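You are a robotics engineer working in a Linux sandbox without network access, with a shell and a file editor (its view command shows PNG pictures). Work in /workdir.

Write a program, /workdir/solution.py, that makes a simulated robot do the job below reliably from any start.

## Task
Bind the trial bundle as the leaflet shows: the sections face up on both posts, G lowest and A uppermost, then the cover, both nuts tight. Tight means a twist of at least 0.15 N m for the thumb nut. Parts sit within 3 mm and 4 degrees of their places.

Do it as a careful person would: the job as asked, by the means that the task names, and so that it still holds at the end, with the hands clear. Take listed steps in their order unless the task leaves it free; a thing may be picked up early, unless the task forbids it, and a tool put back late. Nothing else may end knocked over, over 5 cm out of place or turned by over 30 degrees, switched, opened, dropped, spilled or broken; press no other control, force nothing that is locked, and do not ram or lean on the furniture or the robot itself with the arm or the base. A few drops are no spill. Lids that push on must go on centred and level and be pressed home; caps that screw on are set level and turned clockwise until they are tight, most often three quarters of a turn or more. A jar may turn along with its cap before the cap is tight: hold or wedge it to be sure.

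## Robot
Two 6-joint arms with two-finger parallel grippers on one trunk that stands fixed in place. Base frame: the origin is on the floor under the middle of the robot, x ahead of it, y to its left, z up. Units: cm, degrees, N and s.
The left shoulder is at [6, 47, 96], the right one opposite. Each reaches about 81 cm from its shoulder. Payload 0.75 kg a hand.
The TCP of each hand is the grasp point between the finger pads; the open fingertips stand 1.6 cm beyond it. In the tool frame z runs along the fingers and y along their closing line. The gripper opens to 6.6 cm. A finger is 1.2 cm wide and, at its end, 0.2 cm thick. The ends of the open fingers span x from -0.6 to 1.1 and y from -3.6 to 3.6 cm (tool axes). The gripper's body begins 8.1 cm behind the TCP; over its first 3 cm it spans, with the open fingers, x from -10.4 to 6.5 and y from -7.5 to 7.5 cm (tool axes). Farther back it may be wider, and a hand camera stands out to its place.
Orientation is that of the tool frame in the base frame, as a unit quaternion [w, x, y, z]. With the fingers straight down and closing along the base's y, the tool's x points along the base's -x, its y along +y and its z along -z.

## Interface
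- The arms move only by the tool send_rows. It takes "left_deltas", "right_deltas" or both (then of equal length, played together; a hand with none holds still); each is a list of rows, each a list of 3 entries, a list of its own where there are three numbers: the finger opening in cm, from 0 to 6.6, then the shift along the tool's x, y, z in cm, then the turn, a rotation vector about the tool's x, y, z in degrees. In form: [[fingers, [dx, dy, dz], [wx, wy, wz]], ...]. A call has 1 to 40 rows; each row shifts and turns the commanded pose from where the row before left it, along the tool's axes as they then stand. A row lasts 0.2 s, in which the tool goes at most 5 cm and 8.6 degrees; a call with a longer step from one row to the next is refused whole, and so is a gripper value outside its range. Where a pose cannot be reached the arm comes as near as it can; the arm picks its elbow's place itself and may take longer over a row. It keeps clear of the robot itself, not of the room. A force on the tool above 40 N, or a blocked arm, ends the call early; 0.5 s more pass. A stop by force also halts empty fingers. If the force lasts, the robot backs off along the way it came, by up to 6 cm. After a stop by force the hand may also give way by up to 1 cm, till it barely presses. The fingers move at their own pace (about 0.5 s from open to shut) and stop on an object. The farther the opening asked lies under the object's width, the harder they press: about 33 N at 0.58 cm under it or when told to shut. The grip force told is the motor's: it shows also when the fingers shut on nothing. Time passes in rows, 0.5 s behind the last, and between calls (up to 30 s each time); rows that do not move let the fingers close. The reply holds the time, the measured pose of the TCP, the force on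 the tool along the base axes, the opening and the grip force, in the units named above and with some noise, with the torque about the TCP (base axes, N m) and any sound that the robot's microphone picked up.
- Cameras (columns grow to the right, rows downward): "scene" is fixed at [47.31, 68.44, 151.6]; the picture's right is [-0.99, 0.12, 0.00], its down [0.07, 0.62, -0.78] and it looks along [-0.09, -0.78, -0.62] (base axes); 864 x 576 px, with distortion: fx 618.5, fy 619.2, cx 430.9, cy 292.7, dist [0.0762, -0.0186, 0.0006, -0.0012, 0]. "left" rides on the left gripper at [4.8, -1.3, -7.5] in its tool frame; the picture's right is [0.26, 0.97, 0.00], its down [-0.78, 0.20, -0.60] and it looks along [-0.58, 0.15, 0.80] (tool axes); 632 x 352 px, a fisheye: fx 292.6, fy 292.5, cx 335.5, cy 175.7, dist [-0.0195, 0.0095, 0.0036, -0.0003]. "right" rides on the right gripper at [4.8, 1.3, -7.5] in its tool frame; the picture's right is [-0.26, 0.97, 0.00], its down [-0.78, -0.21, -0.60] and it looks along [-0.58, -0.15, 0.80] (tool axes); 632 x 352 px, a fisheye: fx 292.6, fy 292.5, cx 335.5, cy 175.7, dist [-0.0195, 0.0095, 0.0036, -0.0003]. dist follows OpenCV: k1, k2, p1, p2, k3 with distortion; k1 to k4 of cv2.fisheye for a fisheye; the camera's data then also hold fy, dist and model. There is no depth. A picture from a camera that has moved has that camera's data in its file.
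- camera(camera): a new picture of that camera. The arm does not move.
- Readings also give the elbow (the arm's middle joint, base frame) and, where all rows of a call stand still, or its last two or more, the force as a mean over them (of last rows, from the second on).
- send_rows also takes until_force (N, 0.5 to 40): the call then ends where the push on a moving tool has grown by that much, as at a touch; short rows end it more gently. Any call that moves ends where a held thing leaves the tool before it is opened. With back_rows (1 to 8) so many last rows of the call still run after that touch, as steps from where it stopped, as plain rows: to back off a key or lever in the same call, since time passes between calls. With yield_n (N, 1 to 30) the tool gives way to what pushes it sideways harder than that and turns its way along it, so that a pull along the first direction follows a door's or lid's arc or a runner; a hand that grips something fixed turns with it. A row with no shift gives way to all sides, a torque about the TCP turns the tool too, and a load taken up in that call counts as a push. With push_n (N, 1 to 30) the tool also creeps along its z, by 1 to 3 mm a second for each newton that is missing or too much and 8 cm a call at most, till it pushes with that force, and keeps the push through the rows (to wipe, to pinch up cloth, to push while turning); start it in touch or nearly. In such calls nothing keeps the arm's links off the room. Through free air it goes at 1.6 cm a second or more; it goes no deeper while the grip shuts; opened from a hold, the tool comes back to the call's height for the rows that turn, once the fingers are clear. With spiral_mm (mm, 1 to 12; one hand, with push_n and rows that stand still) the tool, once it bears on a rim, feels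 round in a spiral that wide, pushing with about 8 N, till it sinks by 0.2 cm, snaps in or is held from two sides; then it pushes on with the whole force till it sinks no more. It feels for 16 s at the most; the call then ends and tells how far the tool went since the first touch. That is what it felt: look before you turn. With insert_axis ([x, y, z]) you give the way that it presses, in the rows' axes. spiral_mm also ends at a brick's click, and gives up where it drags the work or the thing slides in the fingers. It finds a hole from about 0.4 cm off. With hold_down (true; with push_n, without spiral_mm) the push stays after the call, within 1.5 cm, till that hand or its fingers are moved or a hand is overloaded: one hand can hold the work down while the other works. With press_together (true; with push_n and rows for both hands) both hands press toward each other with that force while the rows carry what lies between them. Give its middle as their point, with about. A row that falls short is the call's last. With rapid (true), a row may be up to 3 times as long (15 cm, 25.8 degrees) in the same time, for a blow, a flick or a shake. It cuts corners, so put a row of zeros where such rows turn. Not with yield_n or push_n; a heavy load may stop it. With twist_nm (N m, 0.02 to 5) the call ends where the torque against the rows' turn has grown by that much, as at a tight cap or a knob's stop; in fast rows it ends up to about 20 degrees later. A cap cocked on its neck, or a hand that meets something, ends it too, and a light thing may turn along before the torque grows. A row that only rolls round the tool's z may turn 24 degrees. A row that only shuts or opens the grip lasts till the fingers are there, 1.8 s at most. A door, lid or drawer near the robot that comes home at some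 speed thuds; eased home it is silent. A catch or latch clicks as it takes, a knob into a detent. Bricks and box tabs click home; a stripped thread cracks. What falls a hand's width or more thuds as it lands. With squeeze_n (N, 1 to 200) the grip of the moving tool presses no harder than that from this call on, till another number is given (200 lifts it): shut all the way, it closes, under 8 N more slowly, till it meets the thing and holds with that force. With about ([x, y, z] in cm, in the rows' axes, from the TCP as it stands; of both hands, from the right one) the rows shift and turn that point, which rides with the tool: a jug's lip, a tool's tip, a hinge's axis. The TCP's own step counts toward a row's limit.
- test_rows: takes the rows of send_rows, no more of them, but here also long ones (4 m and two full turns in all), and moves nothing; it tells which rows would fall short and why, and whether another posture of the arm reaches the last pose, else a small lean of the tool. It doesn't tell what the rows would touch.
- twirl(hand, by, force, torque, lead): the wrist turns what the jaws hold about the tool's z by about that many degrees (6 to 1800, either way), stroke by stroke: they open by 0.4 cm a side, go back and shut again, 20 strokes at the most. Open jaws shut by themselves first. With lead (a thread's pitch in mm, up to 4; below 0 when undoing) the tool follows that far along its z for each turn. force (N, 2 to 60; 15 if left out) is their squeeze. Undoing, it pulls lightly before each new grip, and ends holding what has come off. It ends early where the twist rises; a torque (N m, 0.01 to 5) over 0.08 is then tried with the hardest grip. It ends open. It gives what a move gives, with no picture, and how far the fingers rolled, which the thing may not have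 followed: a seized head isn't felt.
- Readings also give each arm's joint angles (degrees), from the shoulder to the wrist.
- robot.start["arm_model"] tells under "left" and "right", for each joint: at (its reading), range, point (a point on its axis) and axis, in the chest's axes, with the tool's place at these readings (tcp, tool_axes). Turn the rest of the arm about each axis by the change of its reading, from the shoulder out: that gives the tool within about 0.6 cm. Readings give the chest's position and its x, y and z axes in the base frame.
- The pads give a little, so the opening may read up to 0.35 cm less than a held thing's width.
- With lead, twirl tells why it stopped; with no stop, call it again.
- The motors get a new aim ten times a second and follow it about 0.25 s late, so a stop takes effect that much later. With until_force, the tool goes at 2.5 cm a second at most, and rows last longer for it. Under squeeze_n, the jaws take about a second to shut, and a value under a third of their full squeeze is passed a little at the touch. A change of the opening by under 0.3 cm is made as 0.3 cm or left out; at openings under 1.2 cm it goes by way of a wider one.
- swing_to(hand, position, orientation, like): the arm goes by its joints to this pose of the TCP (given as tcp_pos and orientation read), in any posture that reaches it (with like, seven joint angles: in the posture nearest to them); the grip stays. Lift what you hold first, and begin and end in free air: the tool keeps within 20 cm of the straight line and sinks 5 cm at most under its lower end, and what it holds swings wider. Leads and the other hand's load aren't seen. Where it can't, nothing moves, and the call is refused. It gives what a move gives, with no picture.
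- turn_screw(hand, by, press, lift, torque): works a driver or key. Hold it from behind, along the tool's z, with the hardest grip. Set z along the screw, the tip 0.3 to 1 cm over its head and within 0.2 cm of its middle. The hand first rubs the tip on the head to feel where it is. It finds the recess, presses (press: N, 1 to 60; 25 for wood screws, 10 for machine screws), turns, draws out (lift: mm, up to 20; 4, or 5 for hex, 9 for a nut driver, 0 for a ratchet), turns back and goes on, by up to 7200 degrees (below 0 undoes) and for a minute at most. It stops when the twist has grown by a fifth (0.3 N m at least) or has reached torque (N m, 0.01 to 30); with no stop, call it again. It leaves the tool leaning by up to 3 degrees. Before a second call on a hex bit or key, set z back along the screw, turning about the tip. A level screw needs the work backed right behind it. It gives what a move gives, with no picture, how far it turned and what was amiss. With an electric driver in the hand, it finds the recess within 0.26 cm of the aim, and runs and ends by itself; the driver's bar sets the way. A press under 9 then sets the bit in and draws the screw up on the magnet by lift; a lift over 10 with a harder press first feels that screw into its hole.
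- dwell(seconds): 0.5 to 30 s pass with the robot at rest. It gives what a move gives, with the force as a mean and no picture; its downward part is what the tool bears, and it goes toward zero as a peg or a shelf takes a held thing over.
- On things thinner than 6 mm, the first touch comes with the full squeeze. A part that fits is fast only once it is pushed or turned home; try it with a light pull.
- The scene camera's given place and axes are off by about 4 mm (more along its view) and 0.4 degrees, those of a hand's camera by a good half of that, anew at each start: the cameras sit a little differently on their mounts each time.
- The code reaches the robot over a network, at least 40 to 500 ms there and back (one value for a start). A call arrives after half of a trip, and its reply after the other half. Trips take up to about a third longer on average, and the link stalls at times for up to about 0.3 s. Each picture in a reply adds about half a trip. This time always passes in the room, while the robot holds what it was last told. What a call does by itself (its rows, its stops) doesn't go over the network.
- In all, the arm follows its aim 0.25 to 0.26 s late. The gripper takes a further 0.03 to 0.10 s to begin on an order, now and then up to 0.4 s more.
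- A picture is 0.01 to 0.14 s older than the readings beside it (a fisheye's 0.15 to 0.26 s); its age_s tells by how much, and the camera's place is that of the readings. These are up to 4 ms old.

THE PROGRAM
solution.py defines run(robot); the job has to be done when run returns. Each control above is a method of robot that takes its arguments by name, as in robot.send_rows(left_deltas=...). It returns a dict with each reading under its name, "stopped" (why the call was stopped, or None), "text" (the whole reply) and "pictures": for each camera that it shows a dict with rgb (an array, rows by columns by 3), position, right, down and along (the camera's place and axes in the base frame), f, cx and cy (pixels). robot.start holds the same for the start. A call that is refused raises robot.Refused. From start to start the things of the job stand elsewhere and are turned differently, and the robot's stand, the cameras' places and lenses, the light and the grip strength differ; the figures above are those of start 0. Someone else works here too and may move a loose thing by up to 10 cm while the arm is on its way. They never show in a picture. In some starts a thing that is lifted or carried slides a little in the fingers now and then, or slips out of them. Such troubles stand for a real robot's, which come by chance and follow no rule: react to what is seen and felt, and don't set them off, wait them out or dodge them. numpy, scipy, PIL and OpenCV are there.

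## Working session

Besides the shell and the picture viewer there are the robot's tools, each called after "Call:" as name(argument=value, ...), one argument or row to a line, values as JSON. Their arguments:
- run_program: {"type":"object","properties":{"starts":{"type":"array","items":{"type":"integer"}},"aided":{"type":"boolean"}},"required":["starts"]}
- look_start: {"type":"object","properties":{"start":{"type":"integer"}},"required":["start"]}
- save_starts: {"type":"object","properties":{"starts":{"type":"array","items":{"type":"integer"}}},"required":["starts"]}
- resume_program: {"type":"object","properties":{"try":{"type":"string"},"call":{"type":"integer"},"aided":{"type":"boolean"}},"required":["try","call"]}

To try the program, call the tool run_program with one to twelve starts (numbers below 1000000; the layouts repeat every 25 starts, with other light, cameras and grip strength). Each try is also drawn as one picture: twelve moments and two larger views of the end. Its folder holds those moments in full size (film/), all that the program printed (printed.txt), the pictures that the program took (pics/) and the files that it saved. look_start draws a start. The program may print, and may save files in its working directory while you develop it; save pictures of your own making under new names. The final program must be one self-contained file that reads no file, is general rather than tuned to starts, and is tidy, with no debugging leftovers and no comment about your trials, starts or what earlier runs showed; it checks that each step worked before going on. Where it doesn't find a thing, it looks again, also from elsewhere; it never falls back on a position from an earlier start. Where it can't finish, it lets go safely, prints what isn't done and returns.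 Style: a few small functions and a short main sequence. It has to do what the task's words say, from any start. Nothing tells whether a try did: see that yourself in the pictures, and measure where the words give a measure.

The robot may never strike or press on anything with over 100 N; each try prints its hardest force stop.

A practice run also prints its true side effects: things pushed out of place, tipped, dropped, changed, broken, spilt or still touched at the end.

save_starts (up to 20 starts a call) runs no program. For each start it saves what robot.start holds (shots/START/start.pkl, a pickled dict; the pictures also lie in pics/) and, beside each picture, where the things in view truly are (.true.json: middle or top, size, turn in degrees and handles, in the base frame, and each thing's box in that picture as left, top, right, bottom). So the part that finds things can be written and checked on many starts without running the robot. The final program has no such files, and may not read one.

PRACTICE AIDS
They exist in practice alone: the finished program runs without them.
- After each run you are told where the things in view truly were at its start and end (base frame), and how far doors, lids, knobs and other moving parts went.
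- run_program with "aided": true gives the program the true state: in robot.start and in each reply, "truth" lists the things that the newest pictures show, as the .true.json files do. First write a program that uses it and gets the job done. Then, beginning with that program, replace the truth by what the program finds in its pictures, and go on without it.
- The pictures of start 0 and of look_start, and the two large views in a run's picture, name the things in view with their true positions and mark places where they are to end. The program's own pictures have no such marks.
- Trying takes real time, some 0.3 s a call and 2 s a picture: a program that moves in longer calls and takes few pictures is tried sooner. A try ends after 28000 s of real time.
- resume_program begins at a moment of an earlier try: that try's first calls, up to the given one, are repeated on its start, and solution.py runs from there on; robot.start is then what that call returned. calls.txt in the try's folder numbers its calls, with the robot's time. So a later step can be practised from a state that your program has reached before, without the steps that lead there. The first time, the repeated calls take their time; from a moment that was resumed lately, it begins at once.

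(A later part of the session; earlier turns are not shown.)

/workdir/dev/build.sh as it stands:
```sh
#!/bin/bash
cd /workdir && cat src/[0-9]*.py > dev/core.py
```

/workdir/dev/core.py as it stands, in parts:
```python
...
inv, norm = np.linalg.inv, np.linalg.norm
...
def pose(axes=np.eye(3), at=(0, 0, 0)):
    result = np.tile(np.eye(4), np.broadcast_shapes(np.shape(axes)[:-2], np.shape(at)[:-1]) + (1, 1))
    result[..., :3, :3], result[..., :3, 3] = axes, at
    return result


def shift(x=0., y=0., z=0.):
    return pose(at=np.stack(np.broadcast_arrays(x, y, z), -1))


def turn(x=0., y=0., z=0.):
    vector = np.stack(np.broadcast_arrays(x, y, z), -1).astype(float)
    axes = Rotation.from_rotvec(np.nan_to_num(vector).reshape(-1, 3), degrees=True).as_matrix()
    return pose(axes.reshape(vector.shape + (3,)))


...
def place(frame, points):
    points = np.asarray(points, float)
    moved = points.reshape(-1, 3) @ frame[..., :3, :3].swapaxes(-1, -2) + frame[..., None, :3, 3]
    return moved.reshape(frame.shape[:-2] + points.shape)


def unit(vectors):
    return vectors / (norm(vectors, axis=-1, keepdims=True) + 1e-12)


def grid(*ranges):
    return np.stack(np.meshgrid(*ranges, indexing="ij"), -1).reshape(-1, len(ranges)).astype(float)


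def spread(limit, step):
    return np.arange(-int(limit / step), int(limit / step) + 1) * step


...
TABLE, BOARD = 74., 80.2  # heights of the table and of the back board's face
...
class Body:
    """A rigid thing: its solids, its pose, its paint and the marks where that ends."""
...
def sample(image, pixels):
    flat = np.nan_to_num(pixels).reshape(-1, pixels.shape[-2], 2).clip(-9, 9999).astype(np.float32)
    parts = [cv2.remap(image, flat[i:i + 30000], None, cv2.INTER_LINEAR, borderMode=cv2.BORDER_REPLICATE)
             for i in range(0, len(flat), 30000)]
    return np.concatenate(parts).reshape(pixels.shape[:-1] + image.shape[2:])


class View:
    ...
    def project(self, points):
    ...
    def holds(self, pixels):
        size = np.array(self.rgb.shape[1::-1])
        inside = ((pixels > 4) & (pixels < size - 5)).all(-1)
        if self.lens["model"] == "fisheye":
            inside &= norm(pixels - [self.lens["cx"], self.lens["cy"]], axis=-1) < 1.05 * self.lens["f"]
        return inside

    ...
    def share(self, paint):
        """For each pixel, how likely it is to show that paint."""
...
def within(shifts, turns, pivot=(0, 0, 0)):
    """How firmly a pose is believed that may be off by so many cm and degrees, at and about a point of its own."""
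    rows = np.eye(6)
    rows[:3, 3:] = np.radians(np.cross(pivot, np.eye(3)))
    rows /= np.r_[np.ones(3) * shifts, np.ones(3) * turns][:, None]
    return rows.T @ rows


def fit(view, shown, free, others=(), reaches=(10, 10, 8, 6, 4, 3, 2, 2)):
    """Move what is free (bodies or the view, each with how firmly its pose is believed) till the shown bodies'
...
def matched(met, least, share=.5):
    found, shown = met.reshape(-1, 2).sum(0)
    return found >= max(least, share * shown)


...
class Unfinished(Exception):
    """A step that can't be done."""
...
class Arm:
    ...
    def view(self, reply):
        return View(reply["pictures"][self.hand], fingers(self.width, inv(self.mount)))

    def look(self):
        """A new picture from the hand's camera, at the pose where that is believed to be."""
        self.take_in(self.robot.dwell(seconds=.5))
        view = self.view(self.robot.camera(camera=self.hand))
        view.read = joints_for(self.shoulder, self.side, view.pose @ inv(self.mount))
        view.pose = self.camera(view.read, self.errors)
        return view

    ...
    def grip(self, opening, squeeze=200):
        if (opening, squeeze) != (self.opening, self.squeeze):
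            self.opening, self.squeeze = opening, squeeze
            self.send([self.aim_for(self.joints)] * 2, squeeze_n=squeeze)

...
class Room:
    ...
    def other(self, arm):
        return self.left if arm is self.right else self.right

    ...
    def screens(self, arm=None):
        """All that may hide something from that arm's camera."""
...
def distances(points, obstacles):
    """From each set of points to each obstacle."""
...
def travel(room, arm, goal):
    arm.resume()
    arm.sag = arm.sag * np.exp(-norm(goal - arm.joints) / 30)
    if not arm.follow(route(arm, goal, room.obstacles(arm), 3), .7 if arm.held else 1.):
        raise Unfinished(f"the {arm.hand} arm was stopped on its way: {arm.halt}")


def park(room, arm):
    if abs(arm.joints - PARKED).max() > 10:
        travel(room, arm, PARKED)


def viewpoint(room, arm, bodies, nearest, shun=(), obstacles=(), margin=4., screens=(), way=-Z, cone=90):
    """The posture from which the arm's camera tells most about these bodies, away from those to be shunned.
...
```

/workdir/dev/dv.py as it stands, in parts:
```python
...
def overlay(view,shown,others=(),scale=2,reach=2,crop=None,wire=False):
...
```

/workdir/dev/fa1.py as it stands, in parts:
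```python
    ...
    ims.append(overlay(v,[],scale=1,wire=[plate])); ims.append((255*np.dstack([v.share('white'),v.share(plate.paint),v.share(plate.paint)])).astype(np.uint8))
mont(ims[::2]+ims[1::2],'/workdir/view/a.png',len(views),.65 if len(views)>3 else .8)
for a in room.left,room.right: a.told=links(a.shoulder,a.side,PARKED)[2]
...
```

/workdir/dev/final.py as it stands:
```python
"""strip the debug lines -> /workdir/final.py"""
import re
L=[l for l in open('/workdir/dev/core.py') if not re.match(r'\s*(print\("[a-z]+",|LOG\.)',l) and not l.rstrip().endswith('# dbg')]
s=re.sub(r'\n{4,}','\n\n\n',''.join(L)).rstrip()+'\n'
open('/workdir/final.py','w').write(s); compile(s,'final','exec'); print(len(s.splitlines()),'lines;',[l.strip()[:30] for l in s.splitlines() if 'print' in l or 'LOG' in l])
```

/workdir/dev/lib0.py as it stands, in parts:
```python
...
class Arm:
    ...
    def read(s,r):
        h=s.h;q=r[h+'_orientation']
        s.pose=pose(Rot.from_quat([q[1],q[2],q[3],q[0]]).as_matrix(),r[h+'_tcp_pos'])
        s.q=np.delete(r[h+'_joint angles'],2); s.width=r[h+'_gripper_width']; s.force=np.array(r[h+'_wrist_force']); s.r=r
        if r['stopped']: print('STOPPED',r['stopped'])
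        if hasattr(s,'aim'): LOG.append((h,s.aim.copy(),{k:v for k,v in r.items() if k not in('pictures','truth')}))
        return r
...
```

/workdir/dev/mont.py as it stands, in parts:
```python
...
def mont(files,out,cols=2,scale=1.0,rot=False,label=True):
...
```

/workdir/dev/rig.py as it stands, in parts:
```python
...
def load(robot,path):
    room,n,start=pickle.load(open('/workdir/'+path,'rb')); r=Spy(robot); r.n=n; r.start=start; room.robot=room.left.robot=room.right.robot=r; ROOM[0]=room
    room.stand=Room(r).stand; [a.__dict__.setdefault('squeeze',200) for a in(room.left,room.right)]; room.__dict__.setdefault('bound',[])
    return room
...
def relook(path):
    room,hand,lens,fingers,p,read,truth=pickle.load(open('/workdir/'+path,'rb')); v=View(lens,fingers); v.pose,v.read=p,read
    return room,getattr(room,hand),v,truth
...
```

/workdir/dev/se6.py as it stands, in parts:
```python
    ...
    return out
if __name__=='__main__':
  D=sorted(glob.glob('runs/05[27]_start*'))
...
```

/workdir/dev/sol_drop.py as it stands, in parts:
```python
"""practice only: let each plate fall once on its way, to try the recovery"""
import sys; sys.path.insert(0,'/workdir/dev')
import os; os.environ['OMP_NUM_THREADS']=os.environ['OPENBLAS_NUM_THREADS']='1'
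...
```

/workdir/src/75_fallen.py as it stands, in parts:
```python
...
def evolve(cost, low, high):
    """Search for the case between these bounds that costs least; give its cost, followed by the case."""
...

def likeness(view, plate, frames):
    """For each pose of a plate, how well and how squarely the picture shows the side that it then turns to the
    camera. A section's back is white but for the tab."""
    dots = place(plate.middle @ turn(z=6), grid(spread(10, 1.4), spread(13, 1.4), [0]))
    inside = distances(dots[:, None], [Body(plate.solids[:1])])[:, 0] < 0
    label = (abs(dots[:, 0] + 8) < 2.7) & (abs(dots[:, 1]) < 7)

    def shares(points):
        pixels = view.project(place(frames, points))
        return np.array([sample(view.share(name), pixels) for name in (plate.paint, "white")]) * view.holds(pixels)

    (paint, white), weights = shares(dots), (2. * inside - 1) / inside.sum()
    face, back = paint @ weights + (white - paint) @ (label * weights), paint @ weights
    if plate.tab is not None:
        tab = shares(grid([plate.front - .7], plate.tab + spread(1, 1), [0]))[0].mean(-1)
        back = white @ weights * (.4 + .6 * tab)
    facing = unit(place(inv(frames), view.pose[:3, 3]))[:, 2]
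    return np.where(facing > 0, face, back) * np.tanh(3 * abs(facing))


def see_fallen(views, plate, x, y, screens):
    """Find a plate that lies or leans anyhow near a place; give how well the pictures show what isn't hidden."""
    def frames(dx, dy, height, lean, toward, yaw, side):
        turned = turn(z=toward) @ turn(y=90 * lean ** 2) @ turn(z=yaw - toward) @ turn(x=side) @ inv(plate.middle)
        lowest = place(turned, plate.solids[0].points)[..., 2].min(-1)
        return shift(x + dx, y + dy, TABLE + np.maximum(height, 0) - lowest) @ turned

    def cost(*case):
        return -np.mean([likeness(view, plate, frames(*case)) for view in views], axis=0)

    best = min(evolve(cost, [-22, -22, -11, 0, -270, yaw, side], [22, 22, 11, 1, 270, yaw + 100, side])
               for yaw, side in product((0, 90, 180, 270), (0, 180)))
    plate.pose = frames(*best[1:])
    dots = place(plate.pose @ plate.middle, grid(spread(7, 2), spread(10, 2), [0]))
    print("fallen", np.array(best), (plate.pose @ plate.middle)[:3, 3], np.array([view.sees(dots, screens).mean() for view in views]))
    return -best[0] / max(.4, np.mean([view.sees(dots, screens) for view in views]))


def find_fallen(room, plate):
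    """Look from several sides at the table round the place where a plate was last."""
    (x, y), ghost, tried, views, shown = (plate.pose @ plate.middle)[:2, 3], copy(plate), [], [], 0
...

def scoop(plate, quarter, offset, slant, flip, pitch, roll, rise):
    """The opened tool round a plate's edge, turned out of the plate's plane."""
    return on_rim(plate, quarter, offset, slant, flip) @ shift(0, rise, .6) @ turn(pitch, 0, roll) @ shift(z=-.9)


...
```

Call:
run_program(
  starts=[2,3,6,13],
  aided=true,
)

```text
start 2: the program ran to its end; ended at 647 s after 317 calls; force stops 0; side effects: tb exhibits on the floor; tb reports was dropped, not set down; tb letters was dropped, not set down; tb exhibits was dropped, not set down; tb costs was dropped, not set down; picture: runs/068_start2/film.png
truly, at the start (base frame, cm): costs section middle [45.7, 8.5, 83.5], turned -164.0 degrees; exhibits section middle [41.9, -36.2, 83.5], turned -11.0 degrees; letters section middle [42.6, 19.1, 83.5], turned -164.0 degrees; reports section middle [39.7, -47.0, 83.5], turned -11.0 degrees; statements section middle [47.2, 3.2, 83.5], turned -164.0 degrees; orders section middle [40.8, -41.6, 83.5], turned -11.0 degrees; pleadings section middle [44.2, 13.8, 83.5], turned -164.0 degrees; front cover middle [38.6, -52.4, 83.1], turned -11.0 degrees; thumb nut middle [40.4, -6.1, 74.6], turned -70.0 degrees; thumb nut middle [40.5, -21.3, 74.6], turned -74.0 degrees; back board middle [53.5, -20.0, 82.7], turned -90.0 degrees; paper sorter middle [44.9, 11.2, 76.5], turned -74.0 degrees; paper sorter middle [40.3, -44.3, 76.5], turned -101.0 degrees
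truly, at the end (base frame, cm): 
G 63 ([35.6, -1.8, 81.7], 70) FAIL 102 Unfinished('section G has fallen and is not found')
F 127 ([33.1, -66.7, 86.3], 82) FAIL 164 Unfinished('section F has fallen and is not found')
E 189 ([42.6, 19.1, 83.5], 90) OK
D 296 ([39.7, -47.0, 83.5], 90) FAIL 311 Unfinished("section D has fallen and can't be taken up")

start 3: the program ran to its end; ended at 600 s after 261 calls; force stops 0; side effects: tb costs was dropped, not set down; tb reports was dropped, not set down; tb letters was dropped, not set down; tb exhibits was dropped, not set down; picture: runs/068_start3/film.png
truly, at the start (base frame, cm): costs section middle [48.0, 15.0, 83.5], turned 158.0 degrees; exhibits section middle [38.7, -34.0, 83.5], turned 30.0 degrees; letters section middle [52.1, 25.2, 83.5], turned 158.0 degrees; reports section middle [44.2, -43.5, 83.5], turned 30.0 degrees; statements section middle [46.0, 9.9, 83.5], turned 158.0 degrees; orders section middle [41.4, -38.8, 83.5], turned 30.0 degrees; pleadings section middle [50.1, 20.1, 83.5], turned 158.0 degrees; front cover middle [47.0, -48.3, 83.1], turned 30.0 degrees; thumb nut middle [31.6, -20.9, 74.6], turned 79.0 degrees; thumb nut middle [45.0, -0.3, 74.6], turned 115.0 degrees; paper sorter middle [49.0, 17.6, 76.5], turned -112.0 degrees; back board middle [48.5, -15.0, 82.7], turned -90.0 degrees
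truly, at the end (base frame, cm): costs section middle [47.7, 15.1, 83.5], turned 158.0 degrees; exhibits section middle [25.0, -26.9, 74.6], turned 30.0 degrees; letters section middle [23.1, -15.8, 74.6], turned 145.0 degrees; reports section middle [62.2, -42.4, 74.3], turned 114.0 degrees; statements section middle [46.0, 9.9, 83.5], turned 158.0 degrees; orders section middle [41.0, -39.2, 83.5], turned 30.0 degrees; pleadings section middle [50.1, 20.1, 83.5], turned 158.0 degrees; front cover middle [45.9, -49.0, 83.1], turned 30.0 degrees; thumb nut middle [45.0, -0.3, 74.6], turned 115.0 degrees
G 64 ([47.7, 15.1, 83.5], 90) FAIL 95 Unfinished("section G has fallen and can't be taken up")
F 119 ([28.8, -27.2, 75.2], 174) FAIL 130 Unfinished('the right arm was stopped on its way: out of reach')
E 154 ([23.1, -15.8, 74.6], 168) FAIL 192 Unfinished('section E has fallen and is not found')
D 217 ([62.2, -42.4, 74.3], 180) FAIL 255 Unfinished('section D has fallen and is not found')

start 6: the program ran to its end; ended at 698 s after 294 calls; force stops 0; side effects: tb letters on the floor; tb costs was dropped, not set down; tb letters was dropped, not set down; tb exhibits was dropped, not set down; tb reports was dropped, not set down; picture: runs/068_start6/film.png
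truly, at the start (base frame, cm): costs section middle [40.3, 3.9, 83.5], turned -149.0 degrees; exhibits section middle [51.3, -43.1, 83.5], turned -2.0 degrees; letters section middle [34.6, 13.3, 83.5], turned -149.0 degrees; reports section middle [51.1, -54.1, 83.5], turned -2.0 degrees; statements section middle [43.2, -0.8, 83.5], turned -149.0 degrees; orders section middle [51.2, -48.6, 83.5], turned -2.0 degrees; pleadings section middle [37.5, 8.6, 83.5], turned -149.0 degrees; front cover middle [50.9, -59.6, 83.1], turned -2.0 degrees; thumb nut middle [38.1, -23.7, 74.6], turned 37.0 degrees; thumb nut middle [37.6, -36.0, 74.6], turned 97.0 degrees; paper sorter middle [38.9, 6.2, 76.5], turned -59.0 degrees; back board middle [48.5, -25.0, 82.7], turned -90.0 degrees
truly, at the end (base frame, cm): costs section middle [43.7, -27.5, 80.5], turned -175.0 degrees; exhibits section middle [46.7, -36.5, 81.6], turned -1.0 degrees; reports section middle [48.3, -50.8, 86.2], turned -1.0 degrees; statements section middle [43.2, -0.8, 83.5], turned -148.0 degrees; orders section middle [51.2, -48.5, 83.5], turned -1.0 degrees; pleadings section middle [37.4, 8.6, 83.5], turned -148.0 degrees; front cover middle [50.9, -59.6, 83.1], turned -2.0 degrees; thumb nut middle [37.6, -36.0, 74.6], turned 97.0 degrees
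G 65 ([44.0, -27.9, 81.7], 19) FAIL 105 Unfinished('section G has fallen and is not found')
F 129 ([46.7, -36.5, 81.6], 132) FAIL 166 Unfinished('section F has fallen and is not found')
E 190 ([12.2, 40.1, 0.3], 0) FAIL 227 Unfinished('section E has fallen and is not found')
D 251 ([48.3, -50.8, 86.2], 114) FAIL 288 Unfinished('section D has fallen and is not found')

start 13: the program ran to its end; ended at 730 s after 324 calls; force stops 0; side effects: tb reports was dropped, not set down; tb letters was dropped, not set down; tb exhibits was dropped, not set down; tb costs was dropped, not set down; picture: runs/068_start13/film.png
truly, at the start (base frame, cm): costs section middle [39.6, 18.1, 83.5], turned 154.0 degrees; exhibits section middle [52.2, -34.0, 83.5], turned 6.0 degrees; letters section middle [44.4, 28.0, 83.5], turned 154.0 degrees; reports section middle [53.3, -45.0, 83.5], turned 6.0 degrees; statements section middle [37.2, 13.2, 83.5], turned 154.0 degrees; orders section middle [52.8, -39.5, 83.5], turned 6.0 degrees; pleadings section middle [42.0, 23.1, 83.5], turned 154.0 degrees; front cover middle [53.9, -50.4, 83.1], turned 6.0 degrees; thumb nut middle [33.4, -7.8, 74.6], turned -97.0 degrees; thumb nut middle [36.0, -22.8, 74.6], turned -71.0 degrees; paper sorter middle [40.8, 20.6, 76.5], turned -116.0 degrees; paper sorter middle [53.0, -42.2, 76.5], turned -84.0 degrees
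truly, at the end (base frame, cm): costs section middle [23.6, -2.3, 74.2], turned 139.0 degrees; exhibits section middle [52.3, -32.5, 83.5], turned 5.0 degrees; letters section middle [47.7, -10.2, 80.6], turned -90.0 degrees; reports section middle [52.7, -41.8, 86.3], turned 7.0 degrees; statements section middle [37.2, 13.2, 83.5], turned 154.0 degrees; orders section middle [52.7, -39.3, 83.5], turned 6.0 degrees; pleadings section middle [42.0, 23.1, 83.5], turned 154.0 degrees; front cover middle [53.9, -50.4, 83.1], turned 6.0 degrees; thumb nut middle [33.2, -7.9, 74.6], turned -101.0 degrees; thumb nut middle [36.0, -22.8, 74.6], turned -71.0 degrees
G 64 ([23.6, -2.3, 74.2], 171) FAIL 101 Unfinished('section G has fallen and is not found')
F 123 ([52.3, -32.5, 83.5], 90) FAIL 160 Unfinished('section F has fallen and is not found')
E 184 ([55.8, 23.6, 81.2], 44) OK
D 281 ([52.7, -41.8, 86.3], 115) FAIL 318 Unfinished('section D has fallen and is not found')
```

```bash
cd /workdir; for s in 2 3 6 13; do echo "== $s"; awk '/^DROP/{n=0; print substr($0,16,110)} / fallen /{n++; if(n==3||n==5) print substr($0,1,130)} /scoop|STOP/{print substr($0,1,110); if(/scoop /){getline; print}}' runs/068_start$s/log.txt | sed 's/  */ /g'; done | cut -c1-125
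```

```text
== 2
costs section', 'centre': [35.6, -1.8, 81.7], 'size': [21.0, 16.2, 0.4], 'yaw': 143.0, 'tilt': 70, 'foot_top_z
77 fallen [ -0.32 2.65 1.59 -6.08 0.87 -125.28 235.19 0. ] [36.22 -3.43 80.99] [0.78 0.99 1. ]
85 fallen [ -0.35 1.53 2.39 -6.33 0.86 230.75 230.07 0. ] [35.1 -2.62 81. ] [1. 0.9 0.94]
exhibits section', 'centre': [33.1, -66.7, 86.3], 'size': [21.0, 16.2, 0.6], 'yaw': -146.0, 'tilt': 82, 'foot_
140 fallen [ -0.11 20.66 -13.02 11. 0.99 125.17 174.91 0. ] [ 64.63 -66.34 97.8 ] [0.71 0.56 0.21]
148 fallen [ -0.15 -6.33 21.74 10.79 0.33 -38.83 83.91 0. ] [ 37.64 -31.58 87.21] [0.79 0.77 0.56]
letters section', 'centre': [42.6, 19.1, 83.5], 'size': [21.0, 16.2, 0.6], 'yaw': -164.0, 'tilt': 90, 'foot_to
202 fallen [ -0.73 -11.98 2.81 0.15 0.5 0.33 308.06 0. ] [28.52 22.25 79.32] [0.87 0.79 1. ]
204 scoop left [[ -0.05 0. 8. -5.02 180. -14.99 0.06 0.19]
 [ 1.15 1. -5.29 47.81 180. -10.46 3.75 -0.15]]
215 scooped 0.61
reports section', 'centre': [39.7, -47.0, 83.5], 'size': [21.0, 16.2, 0.6], 'yaw': -11.0, 'tilt': 90, 'foot_to
309 fallen [ -0.82 1.5 -8.64 -1.64 0.07 99.78 123. 0. ] [ 44.08 -69.43 74.38] [0.97 0.9 1. ]
311 scoop right [[ inf 0. -4.14 -55.08 0. 28.19 16.51 0.21]
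 [ 35.28 3. -5.7 1.2 180. -45. 0.42 -1. ]]
core.Unfinished: section D has fallen and can't be taken up
== 3
costs section', 'centre': [47.7, 15.1, 83.5], 'size': [21.0, 16.2, 0.4], 'yaw': 158.0, 'tilt': 90, 'foot_top_z
77 fallen [ -0.24 8.97 5.78 -9.2 0.22 114.98 241.77 0. ] [55.88 21.22 75.22] [0.21 0.1 0.25]
85 fallen [ -0.18 -0.49 -3.01 10.35 0.44 246.75 63.42 0. ] [46.42 12.43 86.97] [0.74 0.17 0.61]
95 scoop left [[ 20.13 3. -6. 13.41 180. -36.34 4.15 -1. ]
 [ 24.67 0. -4.5 -45.81 0. 44.53 7.55 0.78]]
exhibits section', 'centre': [28.8, -27.2, 75.2], 'size': [21.0, 16.2, 0.6], 'yaw': 26.0, 'tilt': 174, 'foot_t
letters section', 'centre': [23.1, -15.8, 74.6], 'size': [21.0, 16.2, 0.6], 'yaw': 145.0, 'tilt': 168, 'foot_t
168 fallen [ -0.16 -14.55 -5.09 -1.08 0.39 -253.87 225.07 0. ] [ 27.27 -14.71 77.31] [0.75 0.56 0.82]
176 fallen [ -0.16 -14.32 -4.6 -0.41 0.33 -217.69 229.63 0. ] [ 27.5 -14.22 76.19] [0.84 0.78 1. ]
reports section', 'centre': [62.2, -42.4, 74.3], 'size': [21.0, 16.2, 0.6], 'yaw': 114.0, 'tilt': 180, 'foot_t
230 fallen [ -0.15 -17.39 1.89 -3.46 0.28 -223.66 300.72 0. ] [ 31.44 -31.23 75.48] [0.56 0.84 0.48]
238 fallen [ -0.16 -19.68 1. -8.74 0.09 90.87 301.9 0. ] [ 29.15 -32.12 74.44] [0.48 0.88 0.51]
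== 6
costs section', 'centre': [44.0, -27.9, 81.7], 'size': [21.0, 16.2, 0.4], 'yaw': -167.0, 'tilt': 19, 'foot_top
79 fallen [ -0.25 -5.05 3.06 4.34 0.13 176.37 107.21 180. ] [ 45.69 -29.35 78.89] [0.25 0.25 0.25]
87 fallen [ -0.24 -4.15 3.12 -8.36 0.37 91.68 107.18 180. ] [ 46.59 -29.3 76.37] [0.26 0.21 0.18]
exhibits section', 'centre': [46.7, -36.5, 81.6], 'size': [21.0, 16.2, 0.6], 'yaw': -1.0, 'tilt': 132, 'foot_t
142 fallen [ -0.12 -6.04 17.42 4.2 0.47 -108.2 88.7 0. ] [ 43.83 -24.61 81.92] [0.68 0.43 0.71]
150 fallen [ -0.14 -1.38 21.1 -6.16 0.52 -93.16 84.64 0. ] [ 48.49 -20.93 77.51] [0.12 0.12 0.05]
letters section', 'centre': [12.2, 40.1, 0.3], 'size': [21.0, 16.2, 0.6], 'yaw': 73.0, 'tilt': 0, 'foot_top_z'
203 fallen [ -0.15 -2.76 -2.45 2.03 1. 120.18 306.7 180. ] [37.61 8.52 84.58] [0.57 0.56 0.58]
211 fallen [ -0.14 -1.39 -1.8 5.44 0.38 87.94 123.69 0. ] [38.99 9.16 82.43] [0.62 0.53 0.52]
reports section', 'centre': [48.3, -50.8, 86.2], 'size': [21.0, 16.2, 0.6], 'yaw': -1.0, 'tilt': 114, 'foot_to
264 fallen [ -0.13 5.79 21.71 11. 0.64 203.02 0.91 180. ] [ 57.13 -32.65 91.65] [0.9 0.19 0.75]
272 fallen [ -0.09 3.87 19. 9.34 0.77 226.89 254.44 0. ] [ 55.21 -35.36 92.74] [0.82 0.96 0.56]
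== 13
costs section', 'centre': [23.6, -2.3, 74.2], 'size': [21.0, 16.2, 0.4], 'yaw': 139.0, 'tilt': 171, 'foot_top_
77 fallen [ -0.35 -10.54 -6.84 -7.41 0.37 -86.99 365.26 180. ] [28.9 -3.82 76.53] [0.94 0.95 0.66]
85 fallen [ -0.39 -10.46 -5.67 -6.29 0.42 -67.3 12.7 180. ] [28.98 -2.64 77.39] [0.68 0.9 1. ]
exhibits section', 'centre': [52.3, -32.5, 83.5], 'size': [21.0, 16.2, 0.6], 'yaw': 5.0, 'tilt': 90, 'foot_top
136 fallen [ -0.21 -0.5 -0.06 8.13 0.42 -75.74 269.81 0. ] [ 51.63 -32.66 85.13] [0.99 0.9 0.82]
144 fallen [ -0.23 -0.77 0.39 -10.96 1. -78.21 291.2 180. ] [ 51.36 -32.21 83.02] [0.86 0.9 0.91]
letters section', 'centre': [55.8, 23.6, 81.2], 'size': [21.0, 16.2, 0.6], 'yaw': 147.0, 'tilt': 44, 'foot_top
197 fallen [ -0.45 8.22 0.02 -6.69 0.68 246.42 232.03 0. ] [55.42 22.89 80.75] [0.61 0.42 0.88]
199 scoop left [[ -2.33 1. 1.38 -14.24 180. 0.04 0.04 -0. ]
 [ inf 0. -4.14 -55.08 0. 28.19 16.51 0.21]]
208 scooped 0.59
reports section', 'centre': [52.7, -41.8, 86.3], 'size': [21.0, 16.2, 0.6], 'yaw': 7.0, 'tilt': 115, 'foot_top
294 fallen [ -0.11 2.48 18.19 10.45 0.95 86.4 192.65 180. ] [ 56.04 -27.32 96.51] [0.87 0.31 0.7 ]
302 fallen [ -0.1 3.93 20.13 8.74 0.81 -176.48 44.61 180. ] [ 57.49 -25.39 93.54] [0.69 1. 0.51]
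```

```bash
cd /workdir && cat > dev/fa2.py <<'E'
import sys; sys.path.insert(0,'/workdir/dev')
from rig import *
CASES={'G2':(2,0,63,102,(35.6,-1.8,81.7,70)),'F2':(2,1,127,164,(33.1,-66.7,86.3,82)),'E2':(2,2,189,203,(28.5,22.2,79.3,22)),'D2':(2,3,296,311,(44,-69.4,74.3,0)),
'G3':(3,0,64,95,(47.7,15.1,83.5,90)),'E3':(3,2,154,192,(23.1,-15.8,74.6,168)),'D3':(3,3,217,255,(62.2,-42.4,74.3,180)),
'G6':(6,0,65,105,(44,-27.9,81.7,19)),'F6':(6,1,129,166,(46.7,-36.5,81.6,132)),'E6':(6,2,190,227,(0,0,0,0)),'D6':(6,3,251,288,(48.3,-50.8,86.2,114)),
'G13':(13,0,64,101,(23.6,-2.3,74.2,171)),'F13':(13,1,123,160,(52.3,-32.5,83.5,90)),'E13':(13,2,184,198,(55.8,23.6,81.2,44)),'D13':(13,3,281,318,(52.7,-41.8,86.3,115))}
def case(name):
    s,k,a,b,t=CASES[name]; d=f'runs/068_start{s}'
    L=[relook(p[9:]) for p in sorted(glob.glob(f'/workdir/{d}/look*.pkl')) if a<int(p[-7:-4])<=b]
    r0=pickle.load(open(f'/workdir/{d}/ck_drop{name[0]}.pkl','rb'))[0]; p=r0.plates[k]
    return L[0][0],L[0][1],L[0][0].plates[k],[l[2] for l in L],(p.pose@p.middle)[:2,3],np.array(t)
if __name__=='__main__':
    ims=[]
    for n in sys.argv[1:]:
        room,arm,plate,views,near,t=case(n)
        for v in views[:4]:
            im=overlay(v,[],scale=1); cv2.circle(im,tuple(v.project(t[None,:3])[0].astype(int)),5,(0,0,255),2); cv2.putText(im,n,(5,20),0,.8,(0,255,255),2); ims.append(im)
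    mont(ims,'/workdir/view/a.png',4,.62)
E
python3 dev/fa2.py G2 G6 F6 D6 D13 F2
```

```text
(no output)
```

View /workdir/view/a.png

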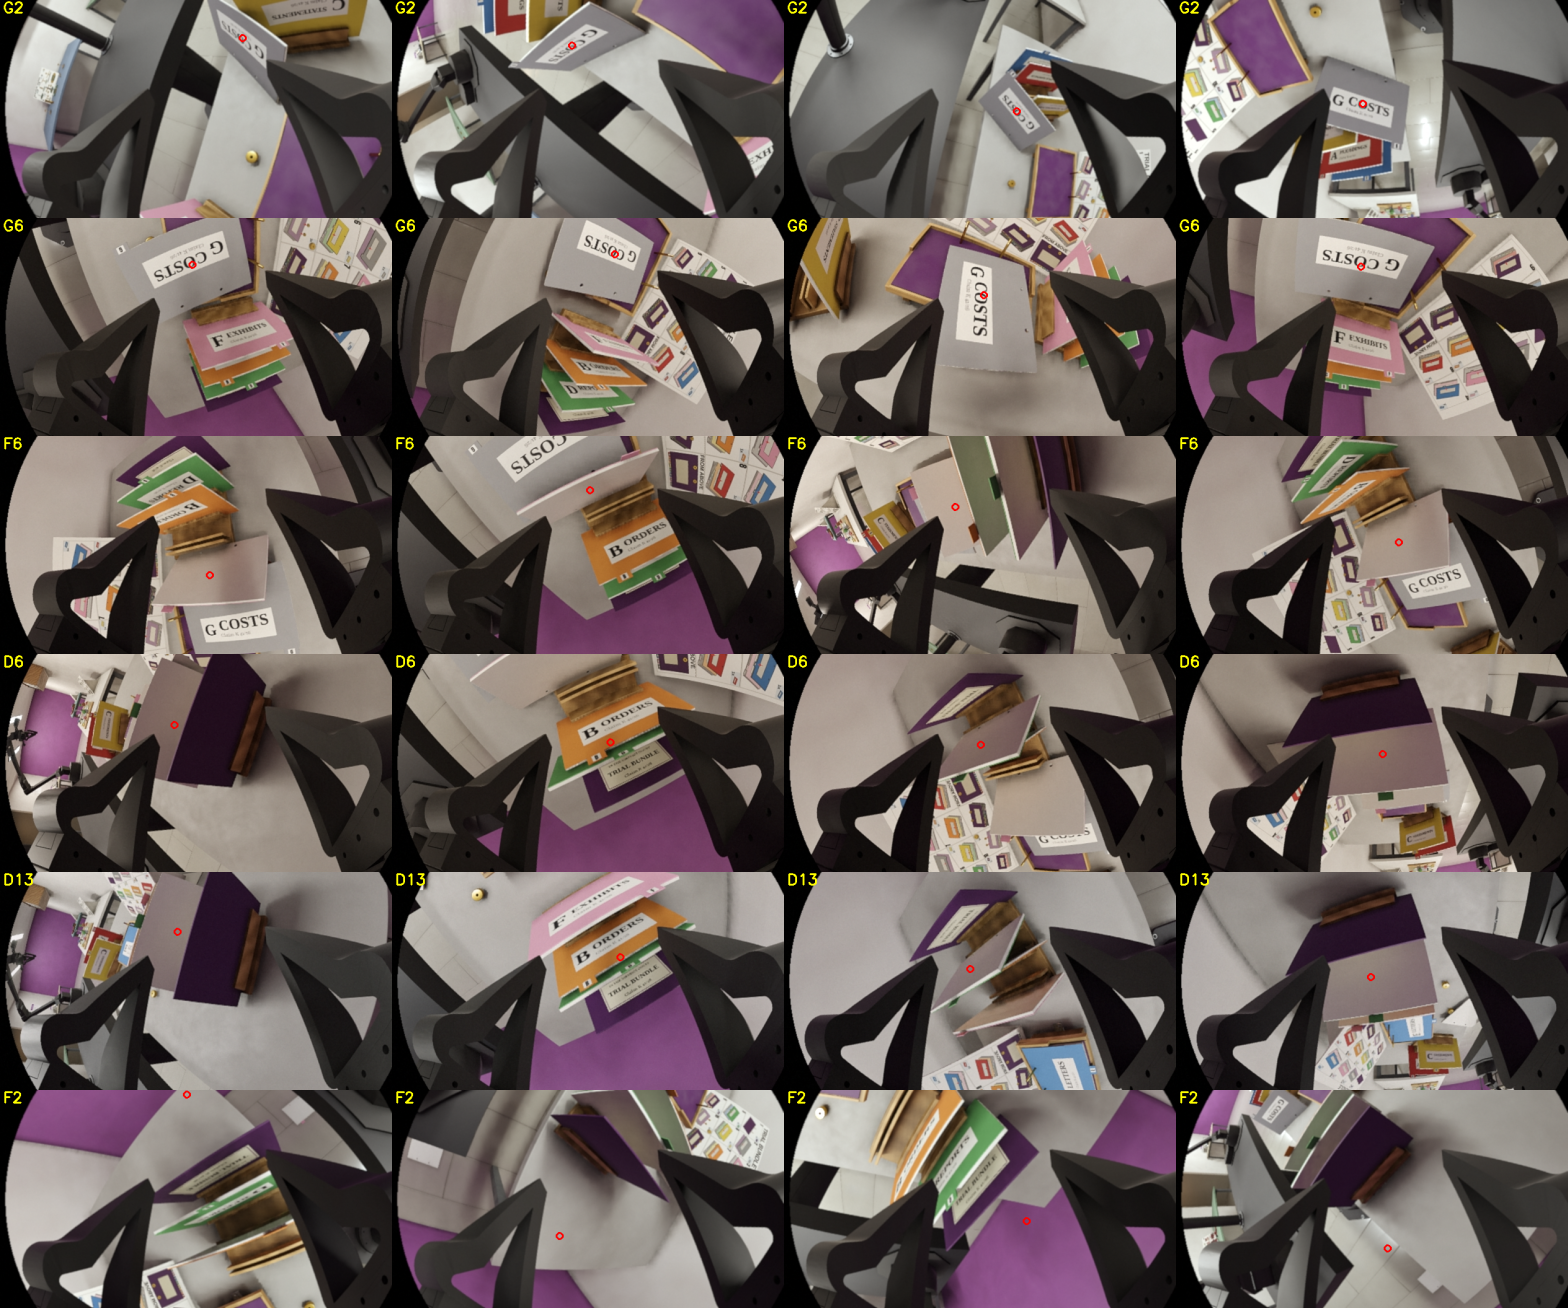

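```bash
cd /workdir && python3 - <<'E'
f='src/75_fallen.py'
s=open(f).read()
a=s.index('def likeness'); b=s.index('def scoop')
s=s[:a]+'''def likeness(view, plate, frames):
    """For each pose of a plate, how well and how squarely the picture shows its face."""
    dots = place(plate.middle @ turn(z=6), grid(spread(10, 1.4), spread(13, 1.4), [0]))
    inside = distances(dots[:, None], [Body(plate.solids[:1])])[:, 0] < 0
    label = (abs(dots[:, 0] + 8) < 2.7) & (abs(dots[:, 1]) < 7)
    pixels = view.project(place(frames, dots))
    paint, white = (sample(view.share(name), pixels) * view.holds(pixels) for name in (plate.paint, "white"))
    facing = unit(place(inv(frames), view.pose[:3, 3]))[:, 2].clip(0)
    return (paint @ (2 * inside - 1 - label) + white @ (1.3 * label - .3 * inside)) / inside.sum() * np.tanh(3 * facing)


def spot_fallen(views, plate, x, y):
    """Find roughly how a plate lies or leans near a place; give how well the pictures show it."""
    def frames(dx, dy, height, lean, toward, yaw):
        turned = turn(z=toward) @ turn(y=120 * lean ** 2) @ turn(z=yaw - toward) @ inv(plate.middle)
        lowest = place(turned, plate.solids[0].points)[..., 2].min(-1)
        return shift(x + dx, y + dy, TABLE + np.maximum(height, 0) - lowest) @ turned

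    def cost(*case):
        return -np.mean([likeness(view, plate, frames(*case)) for view in views], axis=0)

    best = min(evolve(cost, [-22, -22, -11, lean, -270, yaw], [22, 22, 11, lean + .5, 270, yaw + 100])
               for lean, yaw in product((.1, .5), (0, 90, 180, 270)))
    plate.pose = frames(*best[1:])
    print("fallen", np.array(best), (plate.pose @ plate.middle)[:3, 3])
    return -best[0]


def find_fallen(room, plate):
    """Look from several sides at the table round the place where a plate was last."""
    (x, y), tried, views = (plate.pose @ plate.middle)[:2, 3], [], []
    arm, ghost = room.left if y > 0 else room.right, copy(plate)
    ghost.pose = below = shift(x, y, BOARD) @ inv(plate.middle)
    park(room, room.other(arm))
    arm.grip(6.6)
    for _ in range(9):
        tried.append(viewpoint(room, arm, [ghost], 30, tried[-2:], margin=6, screens=room.screens(arm), cone=50))
        travel(room, arm, tried[-1])
        views.append(arm.look())
        ghost.pose = below if spot_fallen(views[-3:], plate, x, y) < .2 or len(views) < 2 else plate.pose
        free = {plate: within(1, 5, plate.middle[:3, 3])}
        mets = [fit(view, [plate], free, room.screens(arm), (20, 16, 12, 10, 8, 6, 4, 3, 2, 2)) for view in views[-2:]]
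        print("fitted", *mets, (plate.pose @ plate.middle)[:3, 3])
        if sum(matched(met, 80, .6) for met in mets) > 1:
            return
    raise Unfinished(f"{plate.name} has fallen and is not found")


'''+s[b:]
open(f,'w').write(s)
E
dev/build.sh; cat > dev/fa3.py <<'E'
import os; os.environ['OMP_NUM_THREADS']=os.environ['OPENBLAS_NUM_THREADS']='1'
from fa2 import *
core.print=lambda *a:0
for n in sys.argv[1:]:
    room,arm,plate,views,near,t=case(n)
    for k in range(2,min(len(views),5)+1):
        V=views[:k]; sh=spot_fallen(V[-3:],plate,*near); p0=(plate.pose@plate.middle)[:3,3]
        free = {plate: within(1, 5, plate.middle[:3, 3])}
        mets = [fit(view, [plate], free, room.screens(arm), (20, 16, 12, 10, 8, 6, 4, 3, 2, 2))[0] for view in V[-2:]]
        print(n,k,round(sh,2),(p0-t[:3]).round(1),*mets,((plate.pose@plate.middle)[:3,3]-t[:3]).round(1),round(np.degrees(np.arccos(plate.pose[2,2]))-t[3]),'ACC'*all(matched(m,80,.6) for m in mets))
E
cd dev; (python3 fa3.py G2 E2 G3 D6 E6 > /tmp/o1 &  python3 fa3.py G6 F13 E13 D13 F6 G13 > /tmp/o2; wait); cat /tmp/o1 /tmp/o2 | sed 's/  */ /g'
```

```text
G2 2 0.33 [-10.5 -9.8 14.4] [ 34 210] [ 53 119] [-10.5 -9.2 14.8] 27 
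G2 3 0.24 [-21.6 -10.8 7.7] [ 58 203] [ 18 189] [-22.1 -11.1 7.7] -34 
G2 4 0.31 [ 0.9 -1.7 -0.7] [221 281] [206 244] [-0.3 -0.6 -0.7] 0 ACC
G2 5 0.33 [-0.4 -0.9 -0.5] [206 244] [225 238] [-0.3 -0.6 -0.7] 0 ACC
E2 2 0.71 [-0. -0. 0.1] [202 227] [203 207] [ 0. 0.1 -0.5] 0 ACC
E2 3 0.73 [-0. 0. 0.1] [203 207] [273 276] [ 0.1 0.1 -0.4] 0 ACC
G3 2 0.25 [-1.3 4.3 3.3] [ 15 162] [ 12 150] [-0.8 4.6 2.9] -76 
G3 3 0.24 [0.4 2.4 3. ] [ 43 205] [ 58 182] [-0.1 2.9 2.3] -56 
G3 4 0.17 [ 19.3 -16.6 -0.5] [0 0] [ 52 227] [ 19.5 -16.3 -0.9] -51 
G3 5 0.15 [ 9.6 6.3 -9.1] [ 5 135] [ 3 45] [ 9.2 5.6 -9.1] -89 
D6 2 0.12 [-9.6 -6.6 -3.5] [ 0 167] [ 37 147] [-9.1 -6.4 -3.9] -66 
D6 3 0.08 [-12.8 -3.6 -5.7] [27 74] [ 0 165] [-12.9 -3.4 -5.8] -83 
D6 4 0.08 [ 9.2 -10.2 -7.5] [ 0 109] [ 0 162] [ 9.2 -10.2 -7.5] -78 
D6 5 0.07 [-0.2 -1.9 -7.9] [ 0 71] [12 76] [-0.4 -1.7 -7.9] -94 
E6 2 0.09 [36.7 13.2 87.1] [ 0 269] [ 0 231] [36.7 13.2 87.1] 58 
E6 3 0.1 [39.3 12.3 85.5] [ 0 230] [ 0 215] [39.3 12.3 85.5] 36 
E6 4 0.11 [39.3 11.9 85. ] [ 0 211] [ 0 201] [39.3 11.9 85. ] 38 
E6 5 0.1 [39.5 11.7 84.7] [ 0 198] [ 0 210] [39.5 11.7 84.7] 37 
G6 2 0.21 [ -9.8 -26.5 0.3] [ 33 195] [10 68] [-11.2 -26.7 -0.2] 15 
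G6 3 0.17 [23.2 -5.5 -4.6] [ 48 163] [ 35 206] [22.9 -5.8 -4.7] -15 
G6 4 0.17 [27.3 -7.8 -0.9] [ 53 225] [ 33 166] [27.1 -7.9 -1.2] -6 
G6 5 0.16 [-14.1 -13.3 0.2] [ 17 219] [ 18 126] [-13.9 -13.3 0.6] -12 
F13 2 0.33 [-0. -0. -1.2] [ 0 15] [245 251] [-0.1 -0. -0.8] 0 
F13 3 0.22 [-0. -0.1 -1.3] [245 251] [0 0] [-0.1 -0. -0.8] 0 
F13 4 0.24 [-0.4 -0.1 -1.5] [0 0] [108 115] [-0.3 -0.1 -1.2] -1 
F13 5 0.24 [-0.1 -0.5 -1.4] [112 120] [242 254] [-0.1 0. -0.8] 0 ACC
E13 2 0.33 [-0.8 -0.5 -0.2] [183 190] [101 113] [-0.4 -0.4 -0.1] -1 ACC
E13 3 0.45 [-0.6 -0.5 0. ] [101 113] [203 214] [-0.4 -0.6 -0.2] -1 ACC
D13 2 0.1 [ 2.6 -8.4 -5.2] [0 0] [ 26 121] [ 2.5 -7.9 -5.6] -5 
D13 3 0.08 [ 5.9 18.3 3.6] [ 0 58] [ 0 227] [ 5.9 18.3 3.6] -85 
D13 4 0.07 [ 3.7 -10.4 -8.5] [ 0 129] [ 0 142] [ 3.7 -10.4 -8.5] -92 
D13 5 0.08 [ 2.8 -10.7 -8.6] [ 0 135] [ 2 19] [ 2.8 -10.6 -8.9] -95 
F6 2 0.12 [-4. 7.9 -1. ] [ 4 214] [ 2 193] [-3.6 7.9 -0.7] -121 
F6 3 0.1 [-2.9 11.9 0.2] [ 0 115] [ 9 167] [-2.9 11.5 -0.5] -111 
F6 4 0.1 [-3.1 12. -0.1] [ 30 205] [ 17 206] [-3.3 12.3 -0.3] -122 
F6 5 0.11 [ 1.8 15.6 -4. ] [12 91] [23 75] [ 1.8 15.3 -4.2] -108 
G13 2 0.28 [1. 2.4 5.9] [ 38 215] [ 44 229] [1.5 2.2 5.8] -141 
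G13 3 0.24 [1.4 1.1 4.3] [ 53 242] [ 9 209] [1.9 1.1 4.2] -148 
G13 4 0.25 [0.1 1.9 4.9] [ 35 233] [ 17 231] [-0.8 1.7 4. ] -157 
G13 5 0.29 [-0.5 2.7 5.7] [ 46 229] [ 42 229] [0.3 2.2 5.3] -146 
```

```bash
cd /workdir && ls src && wc -l src/* && dev/build.sh && python3 dev/final.py && wc -l final.py && awk 'length>120' final.py | head
```

```text
00_head.py
10_space.py
20_things.py
30_vision.py
40_arm.py
50_room.py
60_survey.py
70_plates.py
75_fallen.py
80_nuts.py
90_main.py
   14 src/00_head.py
   79 src/10_space.py
  132 src/20_things.py
  200 src/30_vision.py
  229 src/40_arm.py
  172 src/50_room.py
  148 src/60_survey.py
  345 src/70_plates.py
  120 src/75_fallen.py
  400 src/80_nuts.py
   35 src/90_main.py
 1874 total
1842 lines; ['print("The bundle is bound.")', 'print(f"Stopped, as {reason}. ']
1842 final.py
```

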